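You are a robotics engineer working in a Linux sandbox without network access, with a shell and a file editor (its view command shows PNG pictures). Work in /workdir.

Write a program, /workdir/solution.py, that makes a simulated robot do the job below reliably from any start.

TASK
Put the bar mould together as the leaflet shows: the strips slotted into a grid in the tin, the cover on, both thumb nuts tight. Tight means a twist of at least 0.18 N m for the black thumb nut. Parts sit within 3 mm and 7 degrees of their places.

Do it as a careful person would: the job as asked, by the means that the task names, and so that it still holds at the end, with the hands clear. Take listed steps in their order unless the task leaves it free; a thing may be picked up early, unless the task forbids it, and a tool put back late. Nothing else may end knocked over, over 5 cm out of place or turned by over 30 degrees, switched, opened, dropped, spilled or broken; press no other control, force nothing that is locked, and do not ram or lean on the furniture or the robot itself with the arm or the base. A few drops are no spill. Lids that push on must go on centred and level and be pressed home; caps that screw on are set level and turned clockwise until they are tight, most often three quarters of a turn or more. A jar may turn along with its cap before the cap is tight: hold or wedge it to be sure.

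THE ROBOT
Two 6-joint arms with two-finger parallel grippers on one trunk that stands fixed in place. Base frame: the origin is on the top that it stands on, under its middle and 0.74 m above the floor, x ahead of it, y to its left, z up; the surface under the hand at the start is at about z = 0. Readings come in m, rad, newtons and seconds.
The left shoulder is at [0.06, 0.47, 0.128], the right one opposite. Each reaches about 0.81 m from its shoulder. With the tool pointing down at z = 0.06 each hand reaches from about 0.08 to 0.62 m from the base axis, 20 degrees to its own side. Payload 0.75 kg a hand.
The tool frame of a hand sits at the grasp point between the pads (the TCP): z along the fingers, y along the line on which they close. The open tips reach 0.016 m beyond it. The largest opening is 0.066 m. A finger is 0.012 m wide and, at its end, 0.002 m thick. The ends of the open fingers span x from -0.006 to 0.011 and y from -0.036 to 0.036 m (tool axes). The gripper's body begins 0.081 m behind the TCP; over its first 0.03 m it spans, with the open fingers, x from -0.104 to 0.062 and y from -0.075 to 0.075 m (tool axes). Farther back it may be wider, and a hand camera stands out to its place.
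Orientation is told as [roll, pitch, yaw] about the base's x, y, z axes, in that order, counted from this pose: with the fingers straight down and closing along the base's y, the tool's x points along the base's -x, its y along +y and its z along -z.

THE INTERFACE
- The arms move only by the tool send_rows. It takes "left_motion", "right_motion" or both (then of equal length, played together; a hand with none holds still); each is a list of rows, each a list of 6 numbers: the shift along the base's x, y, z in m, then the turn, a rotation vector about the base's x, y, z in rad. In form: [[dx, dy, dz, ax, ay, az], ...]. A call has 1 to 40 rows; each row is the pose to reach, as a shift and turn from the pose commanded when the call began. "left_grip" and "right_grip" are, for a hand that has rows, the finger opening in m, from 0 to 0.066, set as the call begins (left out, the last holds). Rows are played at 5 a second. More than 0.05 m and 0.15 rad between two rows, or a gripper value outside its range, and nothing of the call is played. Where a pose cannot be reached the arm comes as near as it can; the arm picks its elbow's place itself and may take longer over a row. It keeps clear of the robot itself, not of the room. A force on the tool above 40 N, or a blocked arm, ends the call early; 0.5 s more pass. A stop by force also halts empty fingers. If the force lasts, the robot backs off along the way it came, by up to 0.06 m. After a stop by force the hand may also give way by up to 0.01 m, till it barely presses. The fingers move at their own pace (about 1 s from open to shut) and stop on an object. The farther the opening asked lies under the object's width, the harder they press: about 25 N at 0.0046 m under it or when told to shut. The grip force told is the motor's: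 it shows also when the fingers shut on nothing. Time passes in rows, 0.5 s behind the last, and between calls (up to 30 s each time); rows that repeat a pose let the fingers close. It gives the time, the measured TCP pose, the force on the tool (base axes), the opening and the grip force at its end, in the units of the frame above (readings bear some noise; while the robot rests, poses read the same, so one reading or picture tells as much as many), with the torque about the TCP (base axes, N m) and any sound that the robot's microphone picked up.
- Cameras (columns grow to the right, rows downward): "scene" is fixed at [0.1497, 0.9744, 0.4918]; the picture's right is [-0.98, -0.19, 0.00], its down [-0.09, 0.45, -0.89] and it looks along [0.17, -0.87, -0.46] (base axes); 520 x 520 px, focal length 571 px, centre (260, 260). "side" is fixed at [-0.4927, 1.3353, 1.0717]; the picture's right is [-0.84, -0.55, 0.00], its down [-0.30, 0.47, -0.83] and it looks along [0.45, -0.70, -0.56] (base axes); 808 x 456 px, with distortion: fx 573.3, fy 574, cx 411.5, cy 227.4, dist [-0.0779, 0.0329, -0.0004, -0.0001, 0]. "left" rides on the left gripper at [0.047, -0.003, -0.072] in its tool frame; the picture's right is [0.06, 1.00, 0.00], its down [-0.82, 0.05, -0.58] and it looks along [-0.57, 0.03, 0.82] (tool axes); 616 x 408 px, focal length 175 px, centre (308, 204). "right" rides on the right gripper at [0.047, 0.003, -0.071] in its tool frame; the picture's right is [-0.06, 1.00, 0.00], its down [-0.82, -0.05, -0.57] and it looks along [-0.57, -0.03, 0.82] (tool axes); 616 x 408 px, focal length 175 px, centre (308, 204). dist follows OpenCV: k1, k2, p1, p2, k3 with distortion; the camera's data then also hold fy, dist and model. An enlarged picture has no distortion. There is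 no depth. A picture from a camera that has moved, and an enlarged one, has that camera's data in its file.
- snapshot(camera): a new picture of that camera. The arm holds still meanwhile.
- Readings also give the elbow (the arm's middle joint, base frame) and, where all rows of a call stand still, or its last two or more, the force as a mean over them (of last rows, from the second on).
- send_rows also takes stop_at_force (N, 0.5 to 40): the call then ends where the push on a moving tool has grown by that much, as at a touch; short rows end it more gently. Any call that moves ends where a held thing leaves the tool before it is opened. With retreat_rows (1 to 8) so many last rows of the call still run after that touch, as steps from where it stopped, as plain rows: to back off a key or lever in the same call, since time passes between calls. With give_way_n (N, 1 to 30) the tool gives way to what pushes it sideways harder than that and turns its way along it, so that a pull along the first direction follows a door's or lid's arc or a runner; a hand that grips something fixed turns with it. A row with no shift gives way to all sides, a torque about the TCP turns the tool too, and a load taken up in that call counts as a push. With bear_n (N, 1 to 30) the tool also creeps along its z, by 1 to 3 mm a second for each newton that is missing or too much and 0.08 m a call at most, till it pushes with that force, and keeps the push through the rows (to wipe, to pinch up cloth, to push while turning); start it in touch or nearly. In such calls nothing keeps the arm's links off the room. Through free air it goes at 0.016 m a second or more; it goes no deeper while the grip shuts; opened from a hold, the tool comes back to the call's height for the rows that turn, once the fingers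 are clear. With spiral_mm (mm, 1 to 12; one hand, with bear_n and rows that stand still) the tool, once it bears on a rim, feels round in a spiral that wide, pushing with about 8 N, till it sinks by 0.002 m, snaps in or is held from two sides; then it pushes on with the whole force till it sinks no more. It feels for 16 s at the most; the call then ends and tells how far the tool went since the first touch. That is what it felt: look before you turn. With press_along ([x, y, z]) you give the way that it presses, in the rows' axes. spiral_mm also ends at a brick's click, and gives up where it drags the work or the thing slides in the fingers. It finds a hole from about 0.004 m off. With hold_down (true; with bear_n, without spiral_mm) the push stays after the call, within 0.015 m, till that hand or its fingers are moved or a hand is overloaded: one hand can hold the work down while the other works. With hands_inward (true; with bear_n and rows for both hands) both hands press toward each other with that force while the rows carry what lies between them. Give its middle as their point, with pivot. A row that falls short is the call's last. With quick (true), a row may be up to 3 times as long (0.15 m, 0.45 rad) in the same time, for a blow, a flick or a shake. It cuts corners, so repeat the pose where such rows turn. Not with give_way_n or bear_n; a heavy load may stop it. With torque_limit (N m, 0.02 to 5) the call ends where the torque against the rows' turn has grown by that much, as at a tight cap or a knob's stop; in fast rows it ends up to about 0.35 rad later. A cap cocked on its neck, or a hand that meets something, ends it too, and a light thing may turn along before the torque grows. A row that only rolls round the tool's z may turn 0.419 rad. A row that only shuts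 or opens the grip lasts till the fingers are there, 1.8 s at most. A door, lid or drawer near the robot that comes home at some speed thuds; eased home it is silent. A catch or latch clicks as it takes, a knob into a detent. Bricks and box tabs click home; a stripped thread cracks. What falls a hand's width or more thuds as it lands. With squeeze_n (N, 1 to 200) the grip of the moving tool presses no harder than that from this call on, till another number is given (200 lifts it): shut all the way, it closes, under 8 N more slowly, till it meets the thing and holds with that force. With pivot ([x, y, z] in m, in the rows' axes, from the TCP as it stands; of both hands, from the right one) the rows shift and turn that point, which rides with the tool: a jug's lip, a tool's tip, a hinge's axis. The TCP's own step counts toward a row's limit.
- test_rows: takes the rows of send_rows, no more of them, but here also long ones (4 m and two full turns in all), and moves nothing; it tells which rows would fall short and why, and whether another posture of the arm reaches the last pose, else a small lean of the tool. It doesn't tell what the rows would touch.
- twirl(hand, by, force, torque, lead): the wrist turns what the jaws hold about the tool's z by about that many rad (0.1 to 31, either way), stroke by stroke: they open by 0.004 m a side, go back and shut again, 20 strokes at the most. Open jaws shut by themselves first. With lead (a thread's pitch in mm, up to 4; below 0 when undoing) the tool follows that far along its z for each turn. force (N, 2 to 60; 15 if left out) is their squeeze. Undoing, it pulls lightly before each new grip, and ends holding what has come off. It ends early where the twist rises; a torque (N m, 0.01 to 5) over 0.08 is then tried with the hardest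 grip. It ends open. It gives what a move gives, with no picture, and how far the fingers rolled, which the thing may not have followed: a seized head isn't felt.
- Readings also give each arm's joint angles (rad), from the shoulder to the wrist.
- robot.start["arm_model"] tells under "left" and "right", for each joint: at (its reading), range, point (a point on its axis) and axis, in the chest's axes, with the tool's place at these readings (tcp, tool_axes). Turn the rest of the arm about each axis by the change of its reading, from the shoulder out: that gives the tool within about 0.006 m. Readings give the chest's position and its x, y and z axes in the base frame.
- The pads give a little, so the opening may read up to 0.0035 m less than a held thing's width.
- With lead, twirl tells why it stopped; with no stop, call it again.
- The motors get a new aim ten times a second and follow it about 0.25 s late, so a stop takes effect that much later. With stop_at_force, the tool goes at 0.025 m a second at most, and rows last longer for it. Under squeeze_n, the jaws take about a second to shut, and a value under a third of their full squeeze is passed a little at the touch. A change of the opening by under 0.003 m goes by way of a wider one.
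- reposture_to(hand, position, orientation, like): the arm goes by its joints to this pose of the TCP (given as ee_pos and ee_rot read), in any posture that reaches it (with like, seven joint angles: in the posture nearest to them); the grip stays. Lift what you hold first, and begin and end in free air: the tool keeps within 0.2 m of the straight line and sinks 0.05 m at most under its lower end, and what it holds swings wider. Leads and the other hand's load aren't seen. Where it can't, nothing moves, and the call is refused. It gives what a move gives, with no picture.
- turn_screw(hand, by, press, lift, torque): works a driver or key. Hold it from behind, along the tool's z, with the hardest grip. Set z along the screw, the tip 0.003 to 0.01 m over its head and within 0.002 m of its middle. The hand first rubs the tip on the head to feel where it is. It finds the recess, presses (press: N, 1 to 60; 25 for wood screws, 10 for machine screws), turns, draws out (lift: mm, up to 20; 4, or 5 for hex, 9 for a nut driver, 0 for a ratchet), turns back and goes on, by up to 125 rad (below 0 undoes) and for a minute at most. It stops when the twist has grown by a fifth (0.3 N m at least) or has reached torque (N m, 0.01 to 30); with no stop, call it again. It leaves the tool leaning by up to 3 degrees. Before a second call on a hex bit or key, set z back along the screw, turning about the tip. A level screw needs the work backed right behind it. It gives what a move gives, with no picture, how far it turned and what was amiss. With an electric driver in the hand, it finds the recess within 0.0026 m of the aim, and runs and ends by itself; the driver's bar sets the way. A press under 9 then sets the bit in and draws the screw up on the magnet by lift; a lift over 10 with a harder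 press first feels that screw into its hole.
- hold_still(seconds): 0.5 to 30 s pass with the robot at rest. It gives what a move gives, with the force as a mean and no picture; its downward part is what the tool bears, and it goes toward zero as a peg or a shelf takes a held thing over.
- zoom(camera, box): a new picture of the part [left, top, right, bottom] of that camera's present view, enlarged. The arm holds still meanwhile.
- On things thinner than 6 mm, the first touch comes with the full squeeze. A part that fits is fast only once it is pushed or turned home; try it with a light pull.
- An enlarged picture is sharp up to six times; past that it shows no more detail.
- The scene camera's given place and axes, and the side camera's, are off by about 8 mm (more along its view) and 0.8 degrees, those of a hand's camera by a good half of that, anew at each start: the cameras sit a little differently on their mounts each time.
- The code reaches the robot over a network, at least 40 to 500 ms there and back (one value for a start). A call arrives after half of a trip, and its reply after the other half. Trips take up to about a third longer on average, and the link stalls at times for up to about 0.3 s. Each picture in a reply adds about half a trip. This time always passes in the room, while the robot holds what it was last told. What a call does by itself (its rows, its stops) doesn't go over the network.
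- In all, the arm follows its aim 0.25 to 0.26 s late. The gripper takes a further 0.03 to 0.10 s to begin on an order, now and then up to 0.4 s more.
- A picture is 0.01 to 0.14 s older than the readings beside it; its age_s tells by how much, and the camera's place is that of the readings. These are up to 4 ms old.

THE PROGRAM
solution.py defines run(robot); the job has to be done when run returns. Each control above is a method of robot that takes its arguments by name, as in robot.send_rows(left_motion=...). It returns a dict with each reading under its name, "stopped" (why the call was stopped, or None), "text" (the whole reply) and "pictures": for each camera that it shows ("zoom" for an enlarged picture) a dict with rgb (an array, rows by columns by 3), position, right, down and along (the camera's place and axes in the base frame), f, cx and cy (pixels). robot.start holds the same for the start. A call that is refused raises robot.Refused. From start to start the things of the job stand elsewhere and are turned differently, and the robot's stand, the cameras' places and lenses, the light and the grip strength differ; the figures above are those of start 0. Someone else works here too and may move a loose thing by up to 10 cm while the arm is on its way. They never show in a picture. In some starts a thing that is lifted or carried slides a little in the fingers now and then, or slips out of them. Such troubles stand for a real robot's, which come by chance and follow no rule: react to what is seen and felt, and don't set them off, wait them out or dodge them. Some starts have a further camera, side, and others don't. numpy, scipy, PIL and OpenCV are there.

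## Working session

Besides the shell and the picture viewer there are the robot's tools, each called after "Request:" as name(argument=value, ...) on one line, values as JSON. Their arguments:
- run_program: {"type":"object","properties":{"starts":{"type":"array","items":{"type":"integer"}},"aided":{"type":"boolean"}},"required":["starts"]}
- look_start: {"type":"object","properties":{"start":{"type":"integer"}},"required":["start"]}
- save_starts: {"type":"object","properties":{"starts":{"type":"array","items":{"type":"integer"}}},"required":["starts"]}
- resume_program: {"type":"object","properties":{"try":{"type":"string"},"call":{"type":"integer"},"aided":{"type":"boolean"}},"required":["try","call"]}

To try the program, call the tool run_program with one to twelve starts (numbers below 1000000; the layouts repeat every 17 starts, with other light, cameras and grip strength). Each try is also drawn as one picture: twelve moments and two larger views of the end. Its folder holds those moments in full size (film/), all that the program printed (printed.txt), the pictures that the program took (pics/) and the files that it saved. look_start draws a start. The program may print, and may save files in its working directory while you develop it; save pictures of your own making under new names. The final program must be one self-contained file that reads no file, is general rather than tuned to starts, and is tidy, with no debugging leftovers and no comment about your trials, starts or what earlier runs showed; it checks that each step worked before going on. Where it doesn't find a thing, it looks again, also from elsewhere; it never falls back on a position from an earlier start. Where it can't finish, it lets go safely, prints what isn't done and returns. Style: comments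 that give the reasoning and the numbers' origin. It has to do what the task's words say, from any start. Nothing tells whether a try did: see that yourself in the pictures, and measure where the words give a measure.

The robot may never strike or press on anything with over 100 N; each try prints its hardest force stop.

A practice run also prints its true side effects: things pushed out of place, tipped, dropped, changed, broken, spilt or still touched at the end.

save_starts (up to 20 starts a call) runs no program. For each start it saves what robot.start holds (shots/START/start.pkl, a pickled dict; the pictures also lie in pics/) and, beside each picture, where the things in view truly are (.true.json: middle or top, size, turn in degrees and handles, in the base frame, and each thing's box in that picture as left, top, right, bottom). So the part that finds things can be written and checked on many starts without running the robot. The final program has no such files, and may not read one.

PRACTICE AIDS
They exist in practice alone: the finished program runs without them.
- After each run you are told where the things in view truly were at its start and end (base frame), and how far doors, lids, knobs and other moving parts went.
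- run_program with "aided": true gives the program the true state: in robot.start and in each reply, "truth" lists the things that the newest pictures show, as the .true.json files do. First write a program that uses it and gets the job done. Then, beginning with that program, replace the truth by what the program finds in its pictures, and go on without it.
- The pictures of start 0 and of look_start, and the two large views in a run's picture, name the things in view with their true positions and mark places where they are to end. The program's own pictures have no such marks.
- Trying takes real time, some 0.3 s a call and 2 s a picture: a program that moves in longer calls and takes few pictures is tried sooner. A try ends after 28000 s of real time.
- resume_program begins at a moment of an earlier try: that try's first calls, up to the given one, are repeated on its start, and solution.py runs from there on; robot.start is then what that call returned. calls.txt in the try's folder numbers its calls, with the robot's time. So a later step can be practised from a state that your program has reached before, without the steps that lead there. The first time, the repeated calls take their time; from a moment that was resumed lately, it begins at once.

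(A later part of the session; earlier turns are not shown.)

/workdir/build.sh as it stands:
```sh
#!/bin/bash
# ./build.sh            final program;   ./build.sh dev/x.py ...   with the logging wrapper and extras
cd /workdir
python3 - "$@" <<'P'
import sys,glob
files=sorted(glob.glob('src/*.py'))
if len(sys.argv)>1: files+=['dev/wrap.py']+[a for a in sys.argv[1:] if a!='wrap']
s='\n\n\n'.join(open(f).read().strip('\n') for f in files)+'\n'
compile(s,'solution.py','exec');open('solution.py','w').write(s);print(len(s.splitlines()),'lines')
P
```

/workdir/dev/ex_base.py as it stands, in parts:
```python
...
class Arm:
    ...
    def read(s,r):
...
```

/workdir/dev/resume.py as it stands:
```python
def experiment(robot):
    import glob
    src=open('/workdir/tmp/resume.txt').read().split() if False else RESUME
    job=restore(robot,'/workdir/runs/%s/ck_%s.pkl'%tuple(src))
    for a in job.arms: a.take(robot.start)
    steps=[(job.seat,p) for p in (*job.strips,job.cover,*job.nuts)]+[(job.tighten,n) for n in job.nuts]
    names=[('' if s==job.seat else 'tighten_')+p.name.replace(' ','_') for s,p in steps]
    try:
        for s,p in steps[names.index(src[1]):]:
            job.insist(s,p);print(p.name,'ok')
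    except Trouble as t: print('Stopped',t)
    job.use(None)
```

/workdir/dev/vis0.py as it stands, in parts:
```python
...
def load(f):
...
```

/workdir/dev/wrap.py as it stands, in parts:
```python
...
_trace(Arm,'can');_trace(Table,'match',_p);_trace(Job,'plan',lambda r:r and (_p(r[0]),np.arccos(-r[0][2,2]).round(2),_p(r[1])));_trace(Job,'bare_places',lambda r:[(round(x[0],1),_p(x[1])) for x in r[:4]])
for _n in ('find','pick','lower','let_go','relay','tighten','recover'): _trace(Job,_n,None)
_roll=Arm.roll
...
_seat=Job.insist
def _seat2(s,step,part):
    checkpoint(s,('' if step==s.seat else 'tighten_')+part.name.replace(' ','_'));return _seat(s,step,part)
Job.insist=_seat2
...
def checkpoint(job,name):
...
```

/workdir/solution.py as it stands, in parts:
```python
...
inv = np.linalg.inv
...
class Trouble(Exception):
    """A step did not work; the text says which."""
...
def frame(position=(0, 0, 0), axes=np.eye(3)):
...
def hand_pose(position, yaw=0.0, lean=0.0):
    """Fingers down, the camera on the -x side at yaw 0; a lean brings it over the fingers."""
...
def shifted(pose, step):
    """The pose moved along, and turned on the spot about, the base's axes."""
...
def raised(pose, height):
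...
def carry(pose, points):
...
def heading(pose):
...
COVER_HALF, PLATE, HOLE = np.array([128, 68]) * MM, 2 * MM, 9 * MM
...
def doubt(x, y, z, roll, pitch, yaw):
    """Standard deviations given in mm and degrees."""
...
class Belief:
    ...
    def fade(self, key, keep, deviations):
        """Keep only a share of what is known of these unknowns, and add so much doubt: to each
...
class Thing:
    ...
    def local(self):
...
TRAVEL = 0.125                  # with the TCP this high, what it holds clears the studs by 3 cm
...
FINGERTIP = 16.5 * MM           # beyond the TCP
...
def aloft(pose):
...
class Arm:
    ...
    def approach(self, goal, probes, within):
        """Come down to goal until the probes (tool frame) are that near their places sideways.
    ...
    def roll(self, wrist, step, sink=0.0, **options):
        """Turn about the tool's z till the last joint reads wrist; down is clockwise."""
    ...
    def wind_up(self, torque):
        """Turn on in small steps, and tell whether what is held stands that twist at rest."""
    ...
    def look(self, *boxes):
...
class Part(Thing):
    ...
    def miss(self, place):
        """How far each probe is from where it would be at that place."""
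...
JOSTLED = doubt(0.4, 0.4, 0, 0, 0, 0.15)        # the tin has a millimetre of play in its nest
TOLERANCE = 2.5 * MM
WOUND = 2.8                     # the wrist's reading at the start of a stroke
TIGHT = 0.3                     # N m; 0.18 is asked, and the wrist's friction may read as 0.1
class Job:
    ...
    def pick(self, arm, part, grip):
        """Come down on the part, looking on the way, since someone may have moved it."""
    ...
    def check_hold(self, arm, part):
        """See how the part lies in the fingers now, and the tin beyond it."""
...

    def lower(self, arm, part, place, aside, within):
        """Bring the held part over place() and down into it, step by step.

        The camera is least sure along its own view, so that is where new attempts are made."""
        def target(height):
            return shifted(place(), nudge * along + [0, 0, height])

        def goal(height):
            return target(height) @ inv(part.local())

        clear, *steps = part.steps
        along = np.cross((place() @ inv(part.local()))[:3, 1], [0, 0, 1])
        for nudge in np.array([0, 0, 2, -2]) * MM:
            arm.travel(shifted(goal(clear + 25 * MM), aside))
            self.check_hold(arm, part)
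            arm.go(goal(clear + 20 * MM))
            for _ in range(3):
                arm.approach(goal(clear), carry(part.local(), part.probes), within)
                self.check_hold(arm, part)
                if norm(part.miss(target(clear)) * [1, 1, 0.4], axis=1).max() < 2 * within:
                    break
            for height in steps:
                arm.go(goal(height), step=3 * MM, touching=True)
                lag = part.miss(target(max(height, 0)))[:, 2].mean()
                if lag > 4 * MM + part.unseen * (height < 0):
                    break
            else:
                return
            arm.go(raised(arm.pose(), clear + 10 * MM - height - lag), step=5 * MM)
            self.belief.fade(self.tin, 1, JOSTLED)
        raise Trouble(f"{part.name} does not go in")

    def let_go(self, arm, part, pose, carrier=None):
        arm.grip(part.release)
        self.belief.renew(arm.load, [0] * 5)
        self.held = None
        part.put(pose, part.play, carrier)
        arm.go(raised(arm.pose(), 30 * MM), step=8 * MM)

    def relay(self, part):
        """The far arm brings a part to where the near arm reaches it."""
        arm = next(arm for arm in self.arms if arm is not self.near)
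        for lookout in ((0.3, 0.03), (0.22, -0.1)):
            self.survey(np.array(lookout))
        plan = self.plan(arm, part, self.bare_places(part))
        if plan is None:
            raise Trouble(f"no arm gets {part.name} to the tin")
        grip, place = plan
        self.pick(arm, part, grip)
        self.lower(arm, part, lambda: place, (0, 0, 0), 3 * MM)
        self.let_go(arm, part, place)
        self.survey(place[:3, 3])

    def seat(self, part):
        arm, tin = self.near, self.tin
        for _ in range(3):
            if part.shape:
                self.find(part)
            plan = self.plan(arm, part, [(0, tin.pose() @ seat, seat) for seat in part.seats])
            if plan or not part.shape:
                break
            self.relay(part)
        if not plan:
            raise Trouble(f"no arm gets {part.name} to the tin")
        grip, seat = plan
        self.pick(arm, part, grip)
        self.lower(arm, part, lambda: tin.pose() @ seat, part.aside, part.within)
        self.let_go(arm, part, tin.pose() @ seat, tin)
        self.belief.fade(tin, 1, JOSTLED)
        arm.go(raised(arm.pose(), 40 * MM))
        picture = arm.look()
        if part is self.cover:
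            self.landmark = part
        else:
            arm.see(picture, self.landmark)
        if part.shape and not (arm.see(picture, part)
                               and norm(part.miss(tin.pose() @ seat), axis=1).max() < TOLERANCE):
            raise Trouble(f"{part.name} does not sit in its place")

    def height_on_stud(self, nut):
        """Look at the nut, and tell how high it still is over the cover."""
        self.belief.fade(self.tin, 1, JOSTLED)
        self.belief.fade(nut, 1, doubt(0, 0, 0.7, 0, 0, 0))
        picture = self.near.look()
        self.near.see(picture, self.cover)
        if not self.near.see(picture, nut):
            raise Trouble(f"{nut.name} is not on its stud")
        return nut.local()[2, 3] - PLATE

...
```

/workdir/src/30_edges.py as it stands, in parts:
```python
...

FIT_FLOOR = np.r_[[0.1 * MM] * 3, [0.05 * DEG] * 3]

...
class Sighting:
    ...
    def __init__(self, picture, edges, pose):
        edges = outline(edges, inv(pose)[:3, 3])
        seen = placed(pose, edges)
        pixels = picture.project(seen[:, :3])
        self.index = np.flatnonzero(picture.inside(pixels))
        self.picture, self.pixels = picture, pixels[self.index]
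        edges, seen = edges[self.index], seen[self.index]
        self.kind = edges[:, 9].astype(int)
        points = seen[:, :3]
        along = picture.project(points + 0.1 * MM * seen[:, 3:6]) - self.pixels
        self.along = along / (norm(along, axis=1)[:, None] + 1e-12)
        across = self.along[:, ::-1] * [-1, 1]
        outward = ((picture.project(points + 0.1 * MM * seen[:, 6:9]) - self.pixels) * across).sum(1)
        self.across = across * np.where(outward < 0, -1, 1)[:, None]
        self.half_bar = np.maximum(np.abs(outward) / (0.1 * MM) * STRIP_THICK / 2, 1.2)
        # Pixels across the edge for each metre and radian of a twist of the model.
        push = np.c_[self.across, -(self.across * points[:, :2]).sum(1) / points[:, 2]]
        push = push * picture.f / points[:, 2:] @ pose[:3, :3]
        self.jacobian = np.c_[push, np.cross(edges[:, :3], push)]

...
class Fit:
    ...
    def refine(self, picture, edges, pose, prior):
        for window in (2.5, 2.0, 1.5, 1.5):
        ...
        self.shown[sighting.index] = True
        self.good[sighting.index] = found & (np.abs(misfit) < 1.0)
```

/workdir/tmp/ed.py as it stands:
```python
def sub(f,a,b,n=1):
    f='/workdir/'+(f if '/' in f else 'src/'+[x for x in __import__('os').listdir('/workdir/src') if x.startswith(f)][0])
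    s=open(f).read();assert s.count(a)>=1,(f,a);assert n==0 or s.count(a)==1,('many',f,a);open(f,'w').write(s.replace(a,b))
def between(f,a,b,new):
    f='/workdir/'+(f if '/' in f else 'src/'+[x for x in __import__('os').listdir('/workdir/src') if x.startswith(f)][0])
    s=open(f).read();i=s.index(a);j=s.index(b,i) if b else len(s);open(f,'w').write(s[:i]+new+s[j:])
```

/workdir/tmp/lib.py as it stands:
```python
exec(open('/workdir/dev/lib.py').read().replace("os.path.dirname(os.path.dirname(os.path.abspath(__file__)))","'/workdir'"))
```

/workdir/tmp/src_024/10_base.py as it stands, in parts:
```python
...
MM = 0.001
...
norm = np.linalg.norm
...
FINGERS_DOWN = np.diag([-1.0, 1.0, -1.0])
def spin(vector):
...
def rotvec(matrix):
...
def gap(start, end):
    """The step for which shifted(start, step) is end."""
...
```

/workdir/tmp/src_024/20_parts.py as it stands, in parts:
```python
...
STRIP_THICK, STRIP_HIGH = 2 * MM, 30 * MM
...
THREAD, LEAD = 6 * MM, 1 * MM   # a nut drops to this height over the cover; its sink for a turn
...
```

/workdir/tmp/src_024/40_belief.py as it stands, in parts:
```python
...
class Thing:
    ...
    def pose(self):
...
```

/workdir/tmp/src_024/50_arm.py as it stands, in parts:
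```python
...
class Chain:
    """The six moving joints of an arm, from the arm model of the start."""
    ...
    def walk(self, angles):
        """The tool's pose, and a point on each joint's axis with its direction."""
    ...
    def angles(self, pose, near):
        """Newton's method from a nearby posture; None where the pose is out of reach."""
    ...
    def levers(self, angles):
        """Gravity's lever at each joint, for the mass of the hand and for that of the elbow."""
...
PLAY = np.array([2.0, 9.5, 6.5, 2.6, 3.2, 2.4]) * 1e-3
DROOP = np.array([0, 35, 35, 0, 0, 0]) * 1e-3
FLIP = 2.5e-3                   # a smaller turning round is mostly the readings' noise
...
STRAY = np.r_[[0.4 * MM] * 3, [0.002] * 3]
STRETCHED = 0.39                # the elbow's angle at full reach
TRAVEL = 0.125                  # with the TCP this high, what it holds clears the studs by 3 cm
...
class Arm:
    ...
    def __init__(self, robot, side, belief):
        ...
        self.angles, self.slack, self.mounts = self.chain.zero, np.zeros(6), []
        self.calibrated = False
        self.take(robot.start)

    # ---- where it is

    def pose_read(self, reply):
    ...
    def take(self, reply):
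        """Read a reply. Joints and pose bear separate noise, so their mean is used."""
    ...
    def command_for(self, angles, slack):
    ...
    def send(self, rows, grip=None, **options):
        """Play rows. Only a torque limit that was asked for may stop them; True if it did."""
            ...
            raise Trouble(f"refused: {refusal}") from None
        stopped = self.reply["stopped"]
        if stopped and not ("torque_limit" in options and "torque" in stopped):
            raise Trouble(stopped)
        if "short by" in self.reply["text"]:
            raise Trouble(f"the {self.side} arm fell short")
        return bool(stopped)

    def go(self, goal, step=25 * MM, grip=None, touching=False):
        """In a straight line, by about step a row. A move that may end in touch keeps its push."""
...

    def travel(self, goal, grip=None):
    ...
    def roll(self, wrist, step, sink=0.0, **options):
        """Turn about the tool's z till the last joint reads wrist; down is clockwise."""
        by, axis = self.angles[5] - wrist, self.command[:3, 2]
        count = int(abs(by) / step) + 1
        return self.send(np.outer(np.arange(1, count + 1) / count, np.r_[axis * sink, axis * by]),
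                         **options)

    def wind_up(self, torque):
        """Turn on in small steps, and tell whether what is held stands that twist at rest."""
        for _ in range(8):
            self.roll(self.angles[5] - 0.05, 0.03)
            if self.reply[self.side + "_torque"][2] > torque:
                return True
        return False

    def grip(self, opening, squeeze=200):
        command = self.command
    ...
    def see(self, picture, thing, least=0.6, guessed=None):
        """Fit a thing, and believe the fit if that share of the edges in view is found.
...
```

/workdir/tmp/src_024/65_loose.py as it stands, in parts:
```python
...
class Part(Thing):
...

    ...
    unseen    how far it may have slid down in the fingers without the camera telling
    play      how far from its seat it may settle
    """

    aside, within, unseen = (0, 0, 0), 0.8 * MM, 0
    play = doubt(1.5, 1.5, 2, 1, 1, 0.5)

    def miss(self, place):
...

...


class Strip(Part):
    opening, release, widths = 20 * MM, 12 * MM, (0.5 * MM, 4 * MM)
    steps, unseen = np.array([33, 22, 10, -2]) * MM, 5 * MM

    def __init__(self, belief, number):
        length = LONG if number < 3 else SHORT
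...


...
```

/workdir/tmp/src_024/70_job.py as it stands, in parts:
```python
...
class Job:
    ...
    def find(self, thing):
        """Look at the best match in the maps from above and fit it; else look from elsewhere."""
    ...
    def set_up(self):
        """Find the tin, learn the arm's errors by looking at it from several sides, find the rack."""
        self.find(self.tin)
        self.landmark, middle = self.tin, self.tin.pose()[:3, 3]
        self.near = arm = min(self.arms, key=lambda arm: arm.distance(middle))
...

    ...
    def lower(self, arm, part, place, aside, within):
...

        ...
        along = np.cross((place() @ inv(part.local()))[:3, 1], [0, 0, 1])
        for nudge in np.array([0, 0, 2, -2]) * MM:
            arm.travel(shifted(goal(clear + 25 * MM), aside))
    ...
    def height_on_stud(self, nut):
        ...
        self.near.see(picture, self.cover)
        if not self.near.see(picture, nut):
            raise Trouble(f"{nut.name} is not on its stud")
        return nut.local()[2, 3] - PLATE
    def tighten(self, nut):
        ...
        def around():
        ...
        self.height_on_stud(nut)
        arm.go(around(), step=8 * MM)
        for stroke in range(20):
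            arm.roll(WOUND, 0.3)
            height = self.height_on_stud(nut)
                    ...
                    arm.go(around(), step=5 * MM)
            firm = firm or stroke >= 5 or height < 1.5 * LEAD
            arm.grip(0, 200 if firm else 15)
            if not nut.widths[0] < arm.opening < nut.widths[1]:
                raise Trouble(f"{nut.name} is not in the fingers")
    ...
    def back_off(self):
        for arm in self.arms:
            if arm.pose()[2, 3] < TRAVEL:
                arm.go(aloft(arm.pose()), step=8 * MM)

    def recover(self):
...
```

```bash
cd /workdir && cat > tmp/a.py <<'E'
exec(open('tmp/lib.py').read())
np.set_printoptions(precision=1)
for s in (205,206,210,211,212,214,215,216,217,218,219):
    L=pickle.load(open('runs/024_start%d/log.pkl'%s,'rb'));st=L[0][2]
    ch=Chain(st,'left');R=FINGERS_DOWN.copy();q0=ch.zero;D=[];slack=np.zeros(6);P=[];p=np.array(st['left_ee_pos']);Q=[]
    for i,(name,kw,r) in enumerate(L):
        if name!='send_rows' or 'left_motion' not in kw: continue
        if r['stopped']: break
        row=np.array(kw['left_motion'][-1]);q=np.array(r['left_joint angles'])[ch.moving]
        R=spin(row[3:])@R;p=p+row[:3]
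        slack=np.clip(slack+(q-q0)*PLAY/FLIP,-PLAY,PLAY);q0=q
        est=ch.pose(q+slack+DROOP*ch.levers(q)[0]);D.append(rotvec(R.T@est[:3,:3]));P.append(est[:3,3]-p)
    D=np.array(D)*1e3;P=np.array(P)*1e3
    print(s,st['left_ee_rot'],st['right_ee_rot'],len(D),'mean',D.mean(0),'last80',D[-80:].mean(0),'sd',D.std(0),'pos',P.mean(0),P.std(0))
E
python3 tmp/a.py
```

```text
205 [0.002, 0.01, 0.0] [0.0, 0.014, 0.0] 322 mean [ 1.2 -1.   2.5] last80 [ 2.1 -1.9  3.1] sd [5.5 6.  3.9] pos [-0.5 -0.7  3.8] [1.  1.1 3.2]
206 [0.006, 0.011, 0.002] [-0.002, 0.012, 0.0] 394 mean [ 0.6 -3.3 -2.3] last80 [ 0.4 -4.  -4. ] sd [6.4 6.2 3.9] pos [-0.4 -0.7  3.5] [1.1 1.2 3.7]
210 [0.007, 0.01, 0.0] [0.002, 0.014, -0.002] 415 mean [ 0.5 -1.4  0.4] last80 [ 0.5 -0.7 -1.6] sd [5.5 6.2 4. ] pos [-0.2  0.1  3.8] [1.3 1.2 3.5]
211 [0.006, 0.011, 0.0] [-0.001, 0.014, 0.002] 319 mean [ 2.6 -2.3  1.3] last80 [ 2.5 -2.7  0.7] sd [5.1 6.1 4. ] pos [-1.1  0.4  4. ] [0.9 1.1 3.5]
212 [0.003, 0.01, 0.002] [-0.002, 0.016, 0.004] 334 mean [-0.  -2.5 -0.9] last80 [-0.3 -0.9 -2.4] sd [4.8 5.4 3.5] pos [-0.5 -0.1  4.2] [1.2 1.  2.8]
214 [0.007, 0.011, -0.002] [-0.002, 0.014, 0.003] 304 mean [-0.5 -2.2  1. ] last80 [-0.4 -2.1  0.1] sd [4.1 4.5 3.6] pos [-0.  -0.1  3.8] [1.  0.9 2. ]
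215 [0.005, 0.009, 0.0] [0.0, 0.014, 0.003] 309 mean [-0.5 -5.   1. ] last80 [ 0.3 -5.4  1.3] sd [4.1 4.7 3.8] pos [ 0.3 -0.4  2.9] [1. 1. 2.]
216 [0.002, 0.014, 0.0] [0.0, 0.014, -0.002] 306 mean [-1.8 -1.3  0.5] last80 [-2.9 -1.3 -0.3] sd [5.1 5.8 3.6] pos [-0.1 -0.1  3.9] [0.9 1.  3.2]
217 [0.007, 0.009, -0.002] [-0.002, 0.014, -0.002] 362 mean [ 0.3 -3.8  1.2] last80 [ 1.2 -3.8  0.1] sd [5.1 6.2 3.4] pos [ 0.3 -0.7  3. ] [1.1 1.  3.4]
218 [0.0, 0.012, 0.0] [0.0, 0.016, 0.0] 436 mean [-3.6 -0.9 -0.8] last80 [-4.5 -0.6 -2.1] sd [5.6 5.1 4. ] pos [ 0.6 -0.5  3.7] [1.1 1.  2.8]
219 [-0.002, 0.014, -0.002] [0.0, 0.014, 0.0] 377 mean [ 1.2 -1.8  1.9] last80 [ 1.  -1.1  1.3] sd [5.4 6.  3.9] pos [ 1.1 -0.5  4.2] [1.2 1.2 3.4]
```

```bash
cd /workdir && for s in 205 206 210 211 212 214 215 216 217 218 219; do echo $s; grep -E "roll" runs/024_start$s/trace.txt | grep -E "0\.03\)|True" | sed -E 's/roll.*(True|False)/\1/; s/w 0\.[0-9]+ //; s/moved \[[^]]*\]//; s/T \[[^,]*,[^,]*,/Tz/' | tr '\n' ';' ; echo; done; grep -h "STOPPED" runs/02[0-3]*/trace.txt | cut -d' ' -f2- | sed -E 's/row [0-9]+//' | sort | uniq -c | cut -c1-300; tail -3 runs/024_start211/printed.txt; ls runs/024_start211 | grep -v -E 'ov|ck_'
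```

```text
205

206
#575 True q6 0.58 Tz -0.19]  [-93.0, 149.0];#576 False q6 0.57 Tz 0.21]  [-93.0, 149.0];#577 False q6 0.53 Tz 0.24]  [-94.0, 148.0];#578 False q6 0.48 Tz 0.19]  [-95.0, 148.0];#579 False q6 0.43 Tz 0.2]  [-95.0, 148.0];#580 False q6 0.35 Tz 0.01]  [-95.0, 148.0];#581 False q6 0.31 Tz 0.14]  [-95.0, 148.0];#582 False q6 0.27 Tz 0.16]  [-96.0, 148.0];#583 False q6 0.23 Tz 0.25]  [-97.0, 148.0];#591 True q6 2.65 Tz -0.07]  [-100.0, 148.0];#592 False q6 2.65 Tz 0.26]  [-100.0, 148.0];#593 False q6 2.60 Tz 0.35]  [-102.0, 148.0];#691 True q6 2.34 Tz -0.13]  [-102.0, -29.0];#692 False q6 2.34 Tz 0.29]  [-102.0, -29.0];#693 False q6 2.29 Tz 0.33]  [-102.0, -32.0];
210
#597 True q6 2.31 Tz -0.17]  [62.0, -128.0];#598 False q6 2.31 Tz 0.25]  [62.0, -128.0];#599 False q6 2.28 Tz 0.43]  [61.0, -128.0];
211
#486 True q6 0.33 Tz -0.13]  [-104.0, 30.0];#487 False q6 0.32 Tz 0.26]  [-104.0, 30.0];#488 False q6 0.28 Tz 0.33]  [-105.0, 28.0];#551 True q6 0.53 Tz -0.17]  [-124.0, 28.0];#552 False q6 0.53 Tz 0.24]  [-124.0, 28.0];#553 False q6 0.49 Tz 0.36]  [-126.0, 28.0];
212
#508 True q6 0.22 Tz -0.33]  [58.0, 127.0];#509 False q6 0.22 Tz 0.15]  [59.0, 127.0];#510 False q6 0.20 Tz 0.34]  [58.0, 127.0];#571 True q6 0.45 Tz -0.12]  [58.0, 94.0];#572 False q6 0.45 Tz 0.29]  [58.0, 94.0];#573 False q6 0.40 Tz 0.29]  [58.0, 91.0];#574 False q6 0.36 Tz 0.37]  [58.0, 89.0];
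214
#449 True q6 0.61 Tz -0.15]  [-28.0, 5.0];#450 False q6 0.61 Tz 0.17]  [-28.0, 5.0];#451 False q6 0.56 Tz 0.27]  [-30.0, 5.0];#452 False q6 0.52 Tz 0.41]  [-32.0, 5.0];#516 True q6 0.74 Tz -0.14]  [-32.0, -13.0];#517 False q6 0.74 Tz 0.2]  [-32.0, -13.0];#518 False q6 0.70 Tz 0.31]  [-33.0, -15.0];
215

216
#474 True q6 0.40 Tz -0.1]  [-14.0, -145.0];#475 False q6 0.39 Tz 0.26]  [-14.0, -145.0];#476 False q6 0.35 Tz 0.28]  [-17.0, -145.0];#477 False q6 0.31 Tz 0.38]  [-19.0, -145.0];
217
#527 True q6 0.55 Tz -0.17]  [119.0, -88.0];#528 False q6 0.55 Tz 0.2]  [119.0, -88.0];#529 False q6 0.51 Tz 0.35]  [117.0, -88.0];#599 True q6 0.35 Tz -0.13]  [117.0, -106.0];#600 False q6 0.35 Tz 0.27]  [117.0, -106.0];#601 False q6 0.31 Tz 0.33]  [117.0, -109.0];
218
#640 True q6 0.18 Tz -0.16]  [22.0, 8.0];#641 False q6 0.18 Tz 0.2]  [22.0, 8.0];#642 False q6 0.15 Tz 0.38]  [22.0, 6.0];#707 True q6 0.16 Tz -0.17]  [5.0, 6.0];#708 False q6 0.16 Tz 0.27]  [5.0, 6.0];#709 False q6 0.11 Tz 0.28]  [4.0, 6.0];#710 False q6 0.05 Tz 0.27]  [4.0, 6.0];#711 False q6 -0.01 Tz 0.15]  [4.0, 6.0];#712 False q6 -0.06 Tz 0.12]  [4.0, 6.0];#713 False q6 -0.11 Tz 0.17]  [4.0, 6.0];#714 False q6 -0.14 Tz 0.26]  [3.0, 6.0];#715 False q6 -0.19 Tz 0.29]  [3.0, 6.0];#723 True q6 2.77 Tz -0.15]  [-1.0, 6.0];#724 False q6 2.77 Tz 0.32]  [-2.0, 6.0];
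219

      2 STOPPED send_rows stopped in  (left hand): the held thing left the tool; the commanded pose is now the measured one
      8 STOPPED send_rows stopped in  (left hand): the torque grew by the amount asked; the commanded pose is now the measured one
thumb nut 1 is tight
thumb nut 2 is tight
calls 559 real 1031
calls.txt
film
film.png
log.pkl
pics
printed.txt
solution.py
trace.txt
```

```bash
cd /workdir && for s in 205 206 210 211 212 214 215 216 217 218 219; do grep -B3 "not where it was" runs/024_start$s/trace.txt | grep -E "see|TROUBLE" | sed -E "s/^/$s /; s/ +/ /g" | cut -c1-190; done; grep -h TEXT runs/024*/trace.txt | cut -d' ' -f2- | sed -E 's/[0-9.-]+/N/g' | cut -c1-150 | sort | uniq -c | sort -rn | head
```

```text
212 #357 see l thumb nut 1 OK 39/52 tw [ 0.1 -0.1 -0.5 0.2 0.4 0. ] st [-0.9 -0.1 -0. -0. 0. 0. ] TRUE-B [-2.1 3.1 0. ] yaw -52.0 tilt 0/0.0
212 #359 see l thumb nut 1 NO 23/52 tw [-0.3 -0.3 -0.6 -0.5 -1.1 -0. ] st [-0.9 -0.1 -0. -0. 0. 0. ] TRUE-B [-2.1 3.1 0. ] yaw -52.0 tilt 0/0.0
212 #359 TROUBLE thumb nut 1 is not where it was
212 #403 see l thumb nut 2 OK 40/52 tw [-0. -0.1 -0.4 0.5 -0.1 -0. ] st [-0.3 -0.1 -0. 0. -0. 0. ] TRUE-B [-2.7 3.1 0. ] yaw -52.0 tilt 0/0.0
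212 #405 see l thumb nut 2 NO 23/52 tw [-0.2 -0.4 -0.6 -0. -0.5 -0.1] st [-0.3 -0.1 -0. 0. -0. 0. ] TRUE-B [-2.7 3.1 0. ] yaw -52.0 tilt 0/0.0
212 #405 TROUBLE thumb nut 2 is not where it was
214 #315 see l thumb nut 1 OK 39/52 tw [ 0.1 -0.1 0.1 0.1 -0.1 0. ] st [ 0.3 0.4 0.1 0. 0.1 -0. ] TRUE-B [ 6.7 0.6 -0.1] yaw 16.0 tilt 0/0.0
214 #317 see l thumb nut 1 NO 0/52 tw [-0. 0. 0. -0. -0. -0.] st [ 0.3 0.4 0.1 0. 0.1 -0. ] TRUE-B [-5.3 39.6 -0.1] yaw 14.0 tilt 0/0.0
214 #317 TROUBLE thumb nut 1 is not where it was
214 #358 see l thumb nut 2 OK 35/52 tw [ 0.1 0.1 -0.1 -0.4 0.4 -0. ] st [-0.1 3.1 0.1 -0. 0. 0. ] TRUE-B [ 7.1 0.9 -0.1] yaw 14.0 tilt 0/0.0
214 #360 see l thumb nut 2 NO 20/52 tw [-0.2 -0.2 -0.4 -0.3 -0.4 -0. ] st [-0.1 3.1 0.1 -0. 0. 0. ] TRUE-B [ 7.1 0.9 -0.1] yaw 14.0 tilt 0/0.0
214 #360 TROUBLE thumb nut 2 is not where it was
216 #380 see l thumb nut 2 OK 37/52 tw [-0.2 -0.4 -1.1 0.8 0.3 0.1] st [-0. 0.4 -0.3 0. 0. -0. ] TRUE-B [-1. -2.4 0.3] yaw 30.0 tilt 0/0.0
216 #382 see l thumb nut 2 NO 25/52 tw [ 0. 0.1 -1.6 0.6 0.4 0.2] st [-0. 0.4 -0.3 0. 0. -0. ] TRUE-B [-1. -2.4 0.3] yaw 30.0 tilt 0/0.0
216 #382 TROUBLE thumb nut 2 is not where it was
219 #432 see l thumb nut 2 OK 43/52 tw [-0.6 -0.2 -0.1 0.5 0.1 -0.2] st [ 0.8 1.3 -0. 0.2 0. -0. ] TRUE-B [5.2 2.7 0. ] yaw 25.0 tilt 0/0.0
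219 #434 see l thumb nut 2 NO 0/52 tw [0. 0. 0. 0. 0. 0.] st [ 0.8 1.3 -0. 0.2 0. -0. ] TRUE-B [102.2 5.7 0. ] yaw 24.0 tilt 0/0.0
219 #434 TROUBLE thumb nut 2 is not where it was
     15 TEXT test_rows left hand would fall short: row N, N (row N: the arm would meet the robot's body; short by N m and N rad; no clear posture reaches the 
      1 TEXT test_rows left hand would fall short: row N (row N: the arm would meet the robot's body; short by N m and N rad; no clear posture reaches the las
```

```bash
cd /workdir && cat runs/024_start213/trace.txt | cut -c1-200 | head -30; cat > tmp/a.py <<'E'
exec(open('tmp/lib.py').read())
import glob
np.set_printoptions(precision=2)
seen=set()
for f in sorted(glob.glob('shots/*/start.pkl'),key=lambda f:int(f.split('/')[1])):
    s=pickle.load(open(f,'rb'));n=int(f.split('/')[1])
    print(n,n%17,s['left_ee_pos'],s['left_ee_rot'],s['right_ee_pos'],s['right_ee_rot'],np.array(s['right_joint angles'])[[0,1,3,4,5,6]],s['chest position'])
c=Chain(s,'right');print(c.range,c.zero,c.points,c.axes)
E
python3 tmp/a.py
```

```text
#0 >>> find the tin clock 0.0
#0 match -> None
#1 go l [300.   423.09 250.  ] off [0.46 0.08 1.94 2.27 3.05 0.52] F [6.8, -0.2, 5.1] w 0.066
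#1 Traceback (most recent call last):
  File "solution.py", line 1473, in run
    try: (globals().get('experiment') or _run)(robot)
         ~~~~~~~~~~~~~~~~~~~~~~~~~~~~~~~~~~~~~^^^^^^^
  File "solution.py", line 1380, in run
    job.use(None)
    ~~~~~~~^^^^^^
  File "solution.py", line 1084, in use
    other.travel(other.home)
    ~~~~~~~~~~~~^^^^^^^^^^^^
  File "solution.py", line 728, in travel
    self.go(station, grip=grip)
    ~~~~~~~^^^^^^^^^^^^^^^^^^^^
  File "solution.py", line 1461, in _go2
    r=_go(s,goal,*a,**k);say('go',s.side[0],goal[:3,3]*1000,'off',gap(goal,s.pose())*1000,'F',s.reply[s.side+'_force'],'w',s.opening);return r
  File "solution.py", line 713, in go
    postures = self.route(self.angles, goal, step)
  File "solution.py", line 652, in route
    start, last = self.pose(first), self.posture(goal, first)
                                    ~~~~~~~~~~~~^^^^^^^^^^^^^
  File "solution.py", line 642, in posture
    raise Trouble(f"the {self.side} arm does not reach {pose[:3, 3].round(3)}")
<run_path>.Trouble: the right arm does not reach [ 0.3  -0.42  0.25]

0 0 [0.2989, 0.3349, 0.2715] [0.007, 0.013, -0.002] [0.3952, -0.4697, 0.2033] [-0.002, 0.014, 0.005] [ 0.   -0.07  1.73 -0.    1.49 -0.  ] [0.0001, 0.0001, 0.1279]
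1 1 [0.2953, 0.3363, 0.3469] [0.004, 0.012, -0.002] [0.2889, 0.0044, 0.2193] [-0.012, 0.007, 0.003] [1.12 0.8  0.34 0.   2.01 1.12] [0.0001, 0.0001, 0.1281]
2 2 [0.3114, 0.3885, 0.3189] [0.003, 0.01, 0.002] [0.3959, -0.4697, 0.2035] [-0.002, 0.012, 0.0] [ 0.   -0.07  1.73 -0.    1.49  0.  ] [0.0001, -0.0, 0.128]
3 3 [0.2596, 0.3774, 0.3287] [0.005, 0.01, -0.002] [0.2888, 0.0002, 0.2187] [-0.016, 0.009, 0.003] [1.12 0.75 0.44 0.   1.97 1.11] [0.0, -0.0001, 0.1278]
4 4 [0.3078, 0.456, 0.256] [0.002, 0.01, 0.0] [0.3954, -0.4694, 0.2032] [0.0, 0.014, 0.003] [ 0.   -0.07  1.73  0.    1.49 -0.  ] [-0.0, -0.0, 0.1281]
5 5 [0.3223, 0.4279, 0.2521] [0.005, 0.012, 0.0] [0.395, -0.4703, 0.2034] [-0.002, 0.016, 0.003] [ 0.   -0.07  1.73 -0.    1.49 -0.  ] [0.0001, 0.0, 0.128]
6 6 [0.3132, 0.4366, 0.2582] [0.003, 0.012, 0.0] [0.3955, -0.4694, 0.2034] [0.002, 0.014, -0.002] [ 0.   -0.07  1.73  0.    1.49  0.  ] [0.0, -0.0, 0.128]
7 7 [0.2588, 0.3289, 0.3468] [0.005, 0.009, -0.002] [0.3954, -0.4704, 0.2031] [-0.002, 0.014, 0.002] [ 0.   -0.07  1.73 -0.    1.49 -0.  ] [-0.0, -0.0, 0.1279]
8 8 [0.2747, 0.3898, 0.3458] [0.006, 0.01, 0.002] [0.3953, -0.47, 0.2031] [-0.002, 0.014, 0.004] [ 0.   -0.07  1.73 -0.    1.49 -0.  ] [-0.0, 0.0, 0.128]
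9 9 [0.3127, 0.4585, 0.2494] [0.003, 0.01, 0.0] [0.3954, -0.4707, 0.2032] [-0.002, 0.014, 0.002] [ 0.   -0.07  1.73 -0.    1.49 -0.  ] [-0.0, 0.0, 0.1281]
10 10 [0.3246, 0.4323, 0.2532] [0.004, 0.012, 0.0] [0.3952, -0.4703, 0.2035] [-0.002, 0.014, 0.004] [ 0.   -0.07  1.73 -0.    1.49 -0.  ] [-0.0001, 0.0001, 0.1281]
11 11 [0.394, 0.4107, 0.2777] [0.005, 0.014, 0.0] [0.3957, -0.4694, 0.2036] [0.0, 0.014, 0.003] [ 0.   -0.07  1.73  0.    1.49 -0.  ] [-0.0001, -0.0, 0.1281]
12 12 [0.2888, 0.3031, 0.318] [0.007, 0.01, 0.0] [0.3955, -0.4691, 0.2035] [0.0, 0.014, -0.002] [ 0.   -0.07  1.73  0.    1.49  0.  ] [-0.0001, 0.0001, 0.128]
13 13 [0.3688, 0.4518, 0.2894] [0.004, 0.013, 0.0] [0.3954, -0.4704, 0.2033] [-0.002, 0.014, -0.002] [ 0.   -0.07  1.73 -0.    1.49  0.  ] [-0.0, -0.0001, 0.1279]
14 14 [0.2901, 0.4078, 0.2968] [0.005, 0.012, 0.0] [0.3953, -0.4696, 0.2033] [0.0, 0.014, 0.0] [ 0.   -0.07  1.73  0.    1.49  0.  ] [-0.0001, 0.0, 0.1281]
15 15 [0.3282, 0.4746, 0.255] [-0.002, 0.014, -0.004] [0.3955, -0.4692, 0.2037] [0.0, 0.014, 0.0] [ 0.   -0.07  1.73  0.    1.49  0.  ] [-0.0, -0.0, 0.1281]
16 16 [0.3373, 0.4882, 0.2538] [0.001, 0.012, 0.0] [0.3954, -0.4704, 0.2033] [-0.002, 0.014, 0.002] [ 0.   -0.07  1.73 -0.    1.49 -0.  ] [0.0001, -0.0001, 0.128]
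[[-3.05  3.05]
 [-1.82  1.22]
 [ 0.03  3.11]
 [-3.05  3.05]
 [-1.83  2.2 ]
 [-3.05  3.05]] [ 0.   -0.07  1.73 -0.    1.49 -0.  ] [[ 0.06 -0.47  0.08]
 [ 0.06 -0.47  0.13]
 [ 0.1  -0.47  0.43]
 [ 0.3  -0.47  0.41]
 [ 0.4  -0.47  0.4 ]
 [ 0.4  -0.47  0.3 ]] [[ 0.    0.    1.  ]
 [ 0.    1.    0.  ]
 [ 0.    1.    0.  ]
 [ 1.    0.   -0.09]
 [-0.    1.   -0.  ]
 [-0.02 -0.   -1.  ]]
```

```bash
cd /workdir && cat > tmp/a.py <<'E'
exec(open('tmp/lib.py').read())
import glob
np.set_printoptions(precision=2)
for f in sorted(glob.glob('runs/*/log.pkl')):
    L=pickle.load(open(f,'rb'));s=L[0][2]
    if s['right_ee_pos'][1]>-.4 and s['clock']==0:
        q=[np.array(r['right_joint angles'])[[0,1,3,4,5,6]] for n,kw,r in L if 'right_motion' in kw and n=='send_rows'][:1]
        print(f[5:-8],s['right_ee_pos'],np.array(s['right_joint angles'])[[0,1,3,4,5,6]],q)
s=pickle.load(open('shots/1/start.pkl','rb'));c=Chain(s,'right')
for q3 in (.2,.3,.35,.38,.4,.45):
    q=c.zero.copy();q[2]=q3;P,pts,ax=c.walk(q);print(q3,norm(pts[4]-pts[1])*1000)
E
python3 tmp/a.py
```

```text
003_start1 [0.2889, 0.0044, 0.2193] [1.12 0.8  0.34 0.   2.01 1.12] [array([ 0.61, -0.2 ,  1.7 ,  0.02,  1.65, -0.09])]
011_start1 [0.2889, 0.0044, 0.2193] [1.12 0.8  0.34 0.   2.01 1.12] [array([ 0.56, -0.13,  1.65,  0.  ,  1.62,  0.56])]
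019_start104 [0.2891, 0.0037, 0.2192] [1.12 0.79 0.37 0.   2.   1.12] [array([ 0.2 , -0.38,  1.88,  0.  ,  1.64,  0.2 ])]
019_start105 [0.2887, 0.0003, 0.219] [1.12 0.75 0.43 0.   1.97 1.11] [array([ 0.21, -0.38,  1.88, -0.01,  1.63,  0.21])]
022_start139 [0.2888, 0.0013, 0.2192] [1.12 0.76 0.42 0.   1.98 1.11] [array([ 0.2 , -0.38,  1.88, -0.  ,  1.64,  0.2 ])]
024_start213 [0.289, 0.0063, 0.2182] [1.12 0.89 0.16 0.   2.1  1.12] []
0.2 605.8785411613513
0.3 605.0601275744966
0.35 604.0835725397785
0.38 603.3163920801628
0.4 602.7295205365498
0.45 600.9988180438107
```

```bash
cd /workdir && cat > tmp/p.py <<'E'
exec(open('tmp/ed.py').read())
# tolerance of a found edge
sub('30',"self.half_bar = np.maximum(np.abs(outward) / (0.1 * MM) * STRIP_THICK / 2, 1.2)",
 "self.scale = np.abs(outward) / (0.1 * MM)\n        self.half_bar = np.maximum(self.scale * STRIP_THICK / 2, 1.2)")
sub('30',"found & (np.abs(misfit) < 1.0)","found & (np.abs(misfit) < np.maximum(sighting.scale * ROUGH, 1))")
sub('30',"FIT_FLOOR = ","ROUGH = 0.5 * MM    # the shapes are no truer than this; a nut's lobes stand out so far\nFIT_FLOOR = ")
# stretch
sub('50',"STRETCHED = 0.39                # the elbow's angle at full reach","STRETCHED = 0.4                 # the elbow's angle 3 mm short of full reach\nBENT = np.array([0, 0, 1.7, 0, 1.5, 0])     # elbow up, fingers down")
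sub('50','''        self.calibrated = False
        self.take(robot.start)
''','''        self.calibrated = False
        self.take(robot.start)
        self.axis = self.command[:3, 2]
''')
sub('50','''        stopped = self.reply["stopped"]
        if stopped and not''','''        stopped = self.reply["stopped"]
        self.axis = spin(rows[-1][3:]) @ self.axis
        if stopped:     # the robot then takes the measured pose for its command
            self.command = self.pose_read(self.reply)
            self.axis = self.command[:3, 2]
        if stopped and not''')
sub('50','''    def go(self, goal''','''    def unfold(self):
        """Go home by the joints, which also works from full stretch and fixes the command."""
        like = np.zeros(len(self.chain.moving))
        like[self.chain.moving] = self.chain.angles(self.home, BENT)
        try:
            self.take(self.robot.reposture_to(hand=self.side, position=self.home[:3, 3].tolist(),
                                              orientation=[0, 0, 0], like=like.tolist()))
            self.axis = self.home[:3, 2]
        except self.robot.Refused:
            self.travel(self.home)

    def go(self, goal''')
sub('50','''        """Turn about the tool's z till the last joint reads wrist; down is clockwise."""
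        by, axis = self.angles[5] - wrist, self.command[:3, 2]
        count = int(abs(by) / step) + 1
        return self.send(np.outer(np.arange(1, count + 1) / count, np.r_[axis * sink, axis * by]),
                         **options)
''','''        """Turn about the tool's z till the last joint reads wrist; down is clockwise.

        The axis must be the very one commanded. Half a degree off, the turn would swing the
        wrist round, the large joints would change their play and the hand its height by 7 mm."""
        by = self.angles[5] - wrist
        count = int(abs(by) / step) + 1
        whole = np.r_[self.axis * sink, self.axis * by]
        return self.send(np.outer(np.arange(1, count + 1) / count, whole), **options)

    def relax(self):
        """Put the command in the middle of the joints' play, so that a jolt moves none of them."""
        row = gap(self.command, self.command_for(self.angles, np.zeros(6)))
        self.slack = np.zeros(6)
        self.send([row])
''')
sub('70','''        self.find(self.tin)
''','''        for arm in self.arms:
            arm.unfold()
        self.find(self.tin)
''')
sub('65','''    aside, within, unseen = (0, 0, 0), 0.8 * MM, 0
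''','''    aside, within, unseen = (0, 0, 0), 0.8 * MM, 0
    nudges = np.array([0, 0, 2, -2]) * MM
''')
sub('65','''    play      how far from its seat it may settle
''','''    play      how far from its seat it may settle   nudges   where to try, along the camera's view
''')
sub('65','''    steps, unseen = np.array([33, 22, 10, -2]) * MM, 5 * MM
''','''    steps, unseen = np.array([33, 22, 10, -2]) * MM, 5 * MM
    nudges = (0, 0)     # an end that meets the rim tips the strip, and only a new grip helps
''')
sub('70',"for nudge in np.array([0, 0, 2, -2]) * MM:","for nudge in part.nudges:")
sub('70','''        if not self.near.see(picture, nut):
            raise''','''        if not self.near.see(picture, nut, least=0.4):
            raise''')
sub('70','''            firm = firm or stroke >= 5 or height < 1.5 * LEAD
            arm.grip(''','''            firm = firm or stroke >= 5 or height < 1.5 * LEAD
            arm.relax()
            arm.grip(''')
sub('70','''        arm.go(around(), step=8 * MM)
        for stroke''','''        arm.go(around(), step=8 * MM)
        arm.relax()
        for stroke''')
E
python3 tmp/p.py; grep -n "def send" -A22 src/50_arm.py; grep -n "CHECKPOINT tighten_thumb_nut_1" runs/024_start2{05,10,15,16,17,19}/trace.txt
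```

```text
197:    def send(self, rows, grip=None, **options):
198-        """Play rows. Only a torque limit that was asked for may stop them; True if it did."""
199-        options[self.side + "_motion"] = np.asarray(rows, float).tolist()
200-        if grip is not None:
201-            options[self.side + "_grip"] = float(grip)
202-        try:
203-            self.take(self.robot.send_rows(**options))
204-        except self.robot.Refused as refusal:
205-            raise Trouble(f"refused: {refusal}") from None
206-        stopped = self.reply["stopped"]
207-        self.axis = spin(rows[-1][3:]) @ self.axis
208-        if stopped:     # the robot then takes the measured pose for its command
209-            self.command = self.pose_read(self.reply)
210-            self.axis = self.command[:3, 2]
211-        if stopped and not ("torque_limit" in options and "torque" in stopped):
212-            raise Trouble(stopped)
213-        if "short by" in self.reply["text"]:
214-            raise Trouble(f"the {self.side} arm fell short")
215-        return bool(stopped)
216-
217-    def unfold(self):
218-        """Go home by the joints, which also works from full stretch and fixes the command."""
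219-        like = np.zeros(len(self.chain.moving))
runs/024_start205/trace.txt:561:#417 CHECKPOINT tighten_thumb_nut_1
runs/024_start210/trace.txt:688:#525 CHECKPOINT tighten_thumb_nut_1
runs/024_start215/trace.txt:543:#398 CHECKPOINT tighten_thumb_nut_1
runs/024_start216/trace.txt:571:#419 CHECKPOINT tighten_thumb_nut_1
runs/024_start217/trace.txt:620:#475 CHECKPOINT tighten_thumb_nut_1
runs/024_start219/trace.txt:629:#476 CHECKPOINT tighten_thumb_nut_1
```

```bash
cd /workdir && cat > tmp/p.py <<'E'
exec(open('tmp/ed.py').read())
sub('50','''        return self.send(np.outer(np.arange(1, count + 1) / count, whole), **options)
''','''        stopped = self.send(np.outer(np.arange(1, count + 1) / count, whole), **options)
        if stopped:
            self.relax()
        return stopped
''')
between('70','    def lower(','    def let_go','''    def lower(self, arm, part, place, aside, within):
        """Bring the held part over place() and down into it, step by step; tell whether it went.

        A part that is held up shows as a hand that lags behind its command."""
        def target(height):
            return shifted(place(), nudge * along + [0, 0, height])

        def goal(height):
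            return target(height) @ inv(part.local())

        clear, *steps = part.steps
        along = np.cross((place() @ inv(part.local()))[:3, 1], [0, 0, 1])
        for attempt, nudge in enumerate(part.nudges):
            if attempt:
                arm.go(raised(arm.pose(), clear + 10 * MM - part.miss(place())[:, 2].mean()), 5 * MM)
                self.belief.fade(self.tin, 1, JOSTLED)
            arm.travel(shifted(goal(clear + 25 * MM), aside))
            self.check_hold(arm, part)
            arm.go(goal(clear + 20 * MM))
            for _ in range(3):
                arm.approach(goal(clear), carry(part.local(), part.probes), within)
                self.check_hold(arm, part)
                if norm(part.miss(target(clear)) * [1, 1, 0.4], axis=1).max() < 2 * within:
                    break
            for height in steps:
                arm.go(goal(height), step=3 * MM, touching=True)
                lag = part.miss(target(max(height, 0)))[:, 2].mean()
                if lag > 4 * MM + part.unseen * (height < 0):
                    break
            else:
                return True
        return False

''')
sub('70','''        self.lower(arm, part, lambda: place, (0, 0, 0), 3 * MM)
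''','''        if not self.lower(arm, part, lambda: place, (0, 0, 0), 3 * MM):
            raise Trouble(f"{part.name} does not come down on the table")
''')
between('70','    def seat(','    def height_on_stud','''    def seat(self, part):
        """Bring a part to its place in the tin, by way of the table if it lies too far off."""
        arm, tin = self.near, self.tin
        if part.carrier is tin and part is not self.cover:
            return      # an earlier attempt got this far
        for _ in range(3):
            if part.carrier is None:
                self.find(part)
            plan = self.plan(arm, part, [(0, tin.pose() @ seat, seat) for seat in part.seats])
            if plan or part.carrier:
                break
            self.relay(part)
        if not plan:
            raise Trouble(f"no arm gets {part.name} to the tin")
        grip, seat = plan
        self.pick(arm, part, grip)
        if not self.lower(arm, part, lambda: tin.pose() @ seat, part.aside, part.within):
            raise Trouble(f"{part.name} does not go in")
        self.let_go(arm, part, tin.pose() @ seat, tin)
        self.belief.fade(tin, 1, JOSTLED)
        arm.go(raised(arm.pose(), 40 * MM))
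        if part is self.cover:
            self.landmark = part
        seen = arm.see(arm.look(), self.landmark)
        if part is self.cover and not (seen and norm(part.miss(tin.pose() @ seat), axis=1).max() < TOLERANCE):
            raise Trouble("the cover does not sit in its place")

''')
between('70','    def height_on_stud','','''    def on_stud(self, nut):
        """Look whether the nut is on its stud, and how far down."""
        self.belief.fade(self.tin, 1, JOSTLED)
        self.belief.fade(nut, 1, doubt(0, 0, 0.7, 0, 0, 0))
        picture = self.near.look()
        self.near.see(picture, self.cover)
        return self.near.see(picture, nut, least=0.4)

    def tighten(self, nut):
        """Run the nut down lightly and fast; do the last turns slowly, with the hardest grip."""
        def around():
            return hand_pose(nut.pose()[:3, 3] + [0, 0, 4 * MM + FINGERTIP],
                             heading(arm.pose() @ frame(axes=FINGERS_DOWN)))

        def height():
            if not self.on_stud(nut):
                raise Trouble(f"{nut.name} is not on its stud")
            return nut.local()[2, 3] - PLATE

        arm, firm = self.near, False
        self.seat(nut)
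        arm.travel(hand_pose(nut.pose()[:3, 3] + [0, 0, 70 * MM]), nut.opening)
        if not self.on_stud(nut):
            nut.carrier = None      # the next attempt looks for it on the table
            raise Trouble(f"{nut.name} has come off its stud")
        arm.go(around(), step=8 * MM)
        arm.relax()
        for stroke in range(20):
            arm.roll(WOUND, 0.3)
            firm = height() < 1.5 * LEAD or firm or stroke >= 5
            for _ in range(3):
                if np.abs(gap(around(), arm.pose()) / [1.5, 1.5, 2, 30, 30, 1e3]).max() > MM:
                    arm.go(around(), step=5 * MM)
            arm.relax()
            tight = False
            try:
                arm.grip(0, 200 if firm else 15)
                if not nut.widths[0] < arm.opening < nut.widths[1]:
                    raise Trouble(f"{nut.name} is not in the fingers")
                if not firm:
                    firm = arm.roll(-WOUND, 0.3, LEAD * WOUND / np.pi, torque_limit=0.22)
                elif arm.roll(WOUND - 2.7, 0.07, torque_limit=0.22):
                    tight = arm.wind_up(TIGHT)
            finally:
                arm.grip(nut.release)
            if tight:
                arm.go(raised(arm.pose(), 30 * MM), step=8 * MM)
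                if height() > TOLERANCE:
                    raise Trouble(f"{nut.name} jams on its stud")
                return
        raise Trouble(f"{nut.name} does not get tight")

    # ---- when a step has not worked

    def back_off(self):
        for arm in self.arms:
            if arm.pose()[2, 3] < TRAVEL - 8 * MM:
                arm.go(aloft(arm.pose()), step=8 * MM)

    def recover(self):
        """Get both hands empty and clear. What is still held goes back to where it came from."""
        part = self.held
        if part:
            self.back_off()
            arm, (pose, carrier) = part.carrier, self.came_from
            if part.widths[0] < arm.opening < part.widths[1]:
                self.lower(arm, part, lambda: pose, (0, 0, 0), part.within)
            self.let_go(arm, part, pose, carrier)
        self.back_off()

    def insist(self, step, *arguments):
        for _ in range(6):
            try:
                self.recover()
                step(*arguments)
                return True
            except Trouble as trouble:
                print("Trouble:", trouble)
        return False


def run(robot):
    job = Job(robot)
    steps = [(job.seat, part, "in its place") for part in (*job.strips, job.cover, *job.nuts)] \\
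        + [(job.tighten, nut, "tight") for nut in job.nuts]
    if job.insist(job.set_up):
        while steps and job.insist(*steps[0][:2]):
            _, part, state = steps.pop(0)
            print(part.name, "is", state)
    job.insist(job.use, None)
    for _, part, state in steps:
        print("Not done:", part.name, "is not", state)
''')
sub('dev/wrap.py','''def _seat2(s,step,part):
    checkpoint(s,('' if step==s.seat else 'tighten_')+part.name.replace(' ','_'));return _seat(s,step,part)''','''def _seat2(s,step,*a):
    if a and a[0]: checkpoint(s,('' if step==s.seat else 'tighten_')+a[0].name.replace(' ','_'))
    return _seat(s,step,*a)''')
sub('dev/wrap.py',"'relay','tighten','recover')","'relay','tighten')")
sub('dev/resume.py',"job.insist(s,p);print(p.name,'ok')","print(p.name,job.insist(s,p))")
E
python3 tmp/p.py; ./build.sh wrap; grep -n "print(part.name" solution.py
cat > sumry.py <<'E'
import sys,glob,re,pickle,numpy as np
for d in sorted(glob.glob('runs/%s_start*'%sys.argv[1]),key=lambda d:int(d.split('start')[1])):
    n=int(d.split('start')[1]);P=open(d+'/printed.txt').read().split('\n')
    tr=[l.replace('Trouble: ','').replace('thumb ','') for l in P if l.startswith(('Trouble','Not done','Traceback'))]
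    done=sum(l.endswith((' is tight',' is in its place')) for l in P)
    print(n,'L%d'%(n%17),'done',done,[l for l in P if l.startswith('calls')],'; '.join(tr)[:400])
E
```

```text
1546 lines
1427:            print(part.name, "is", state)
```

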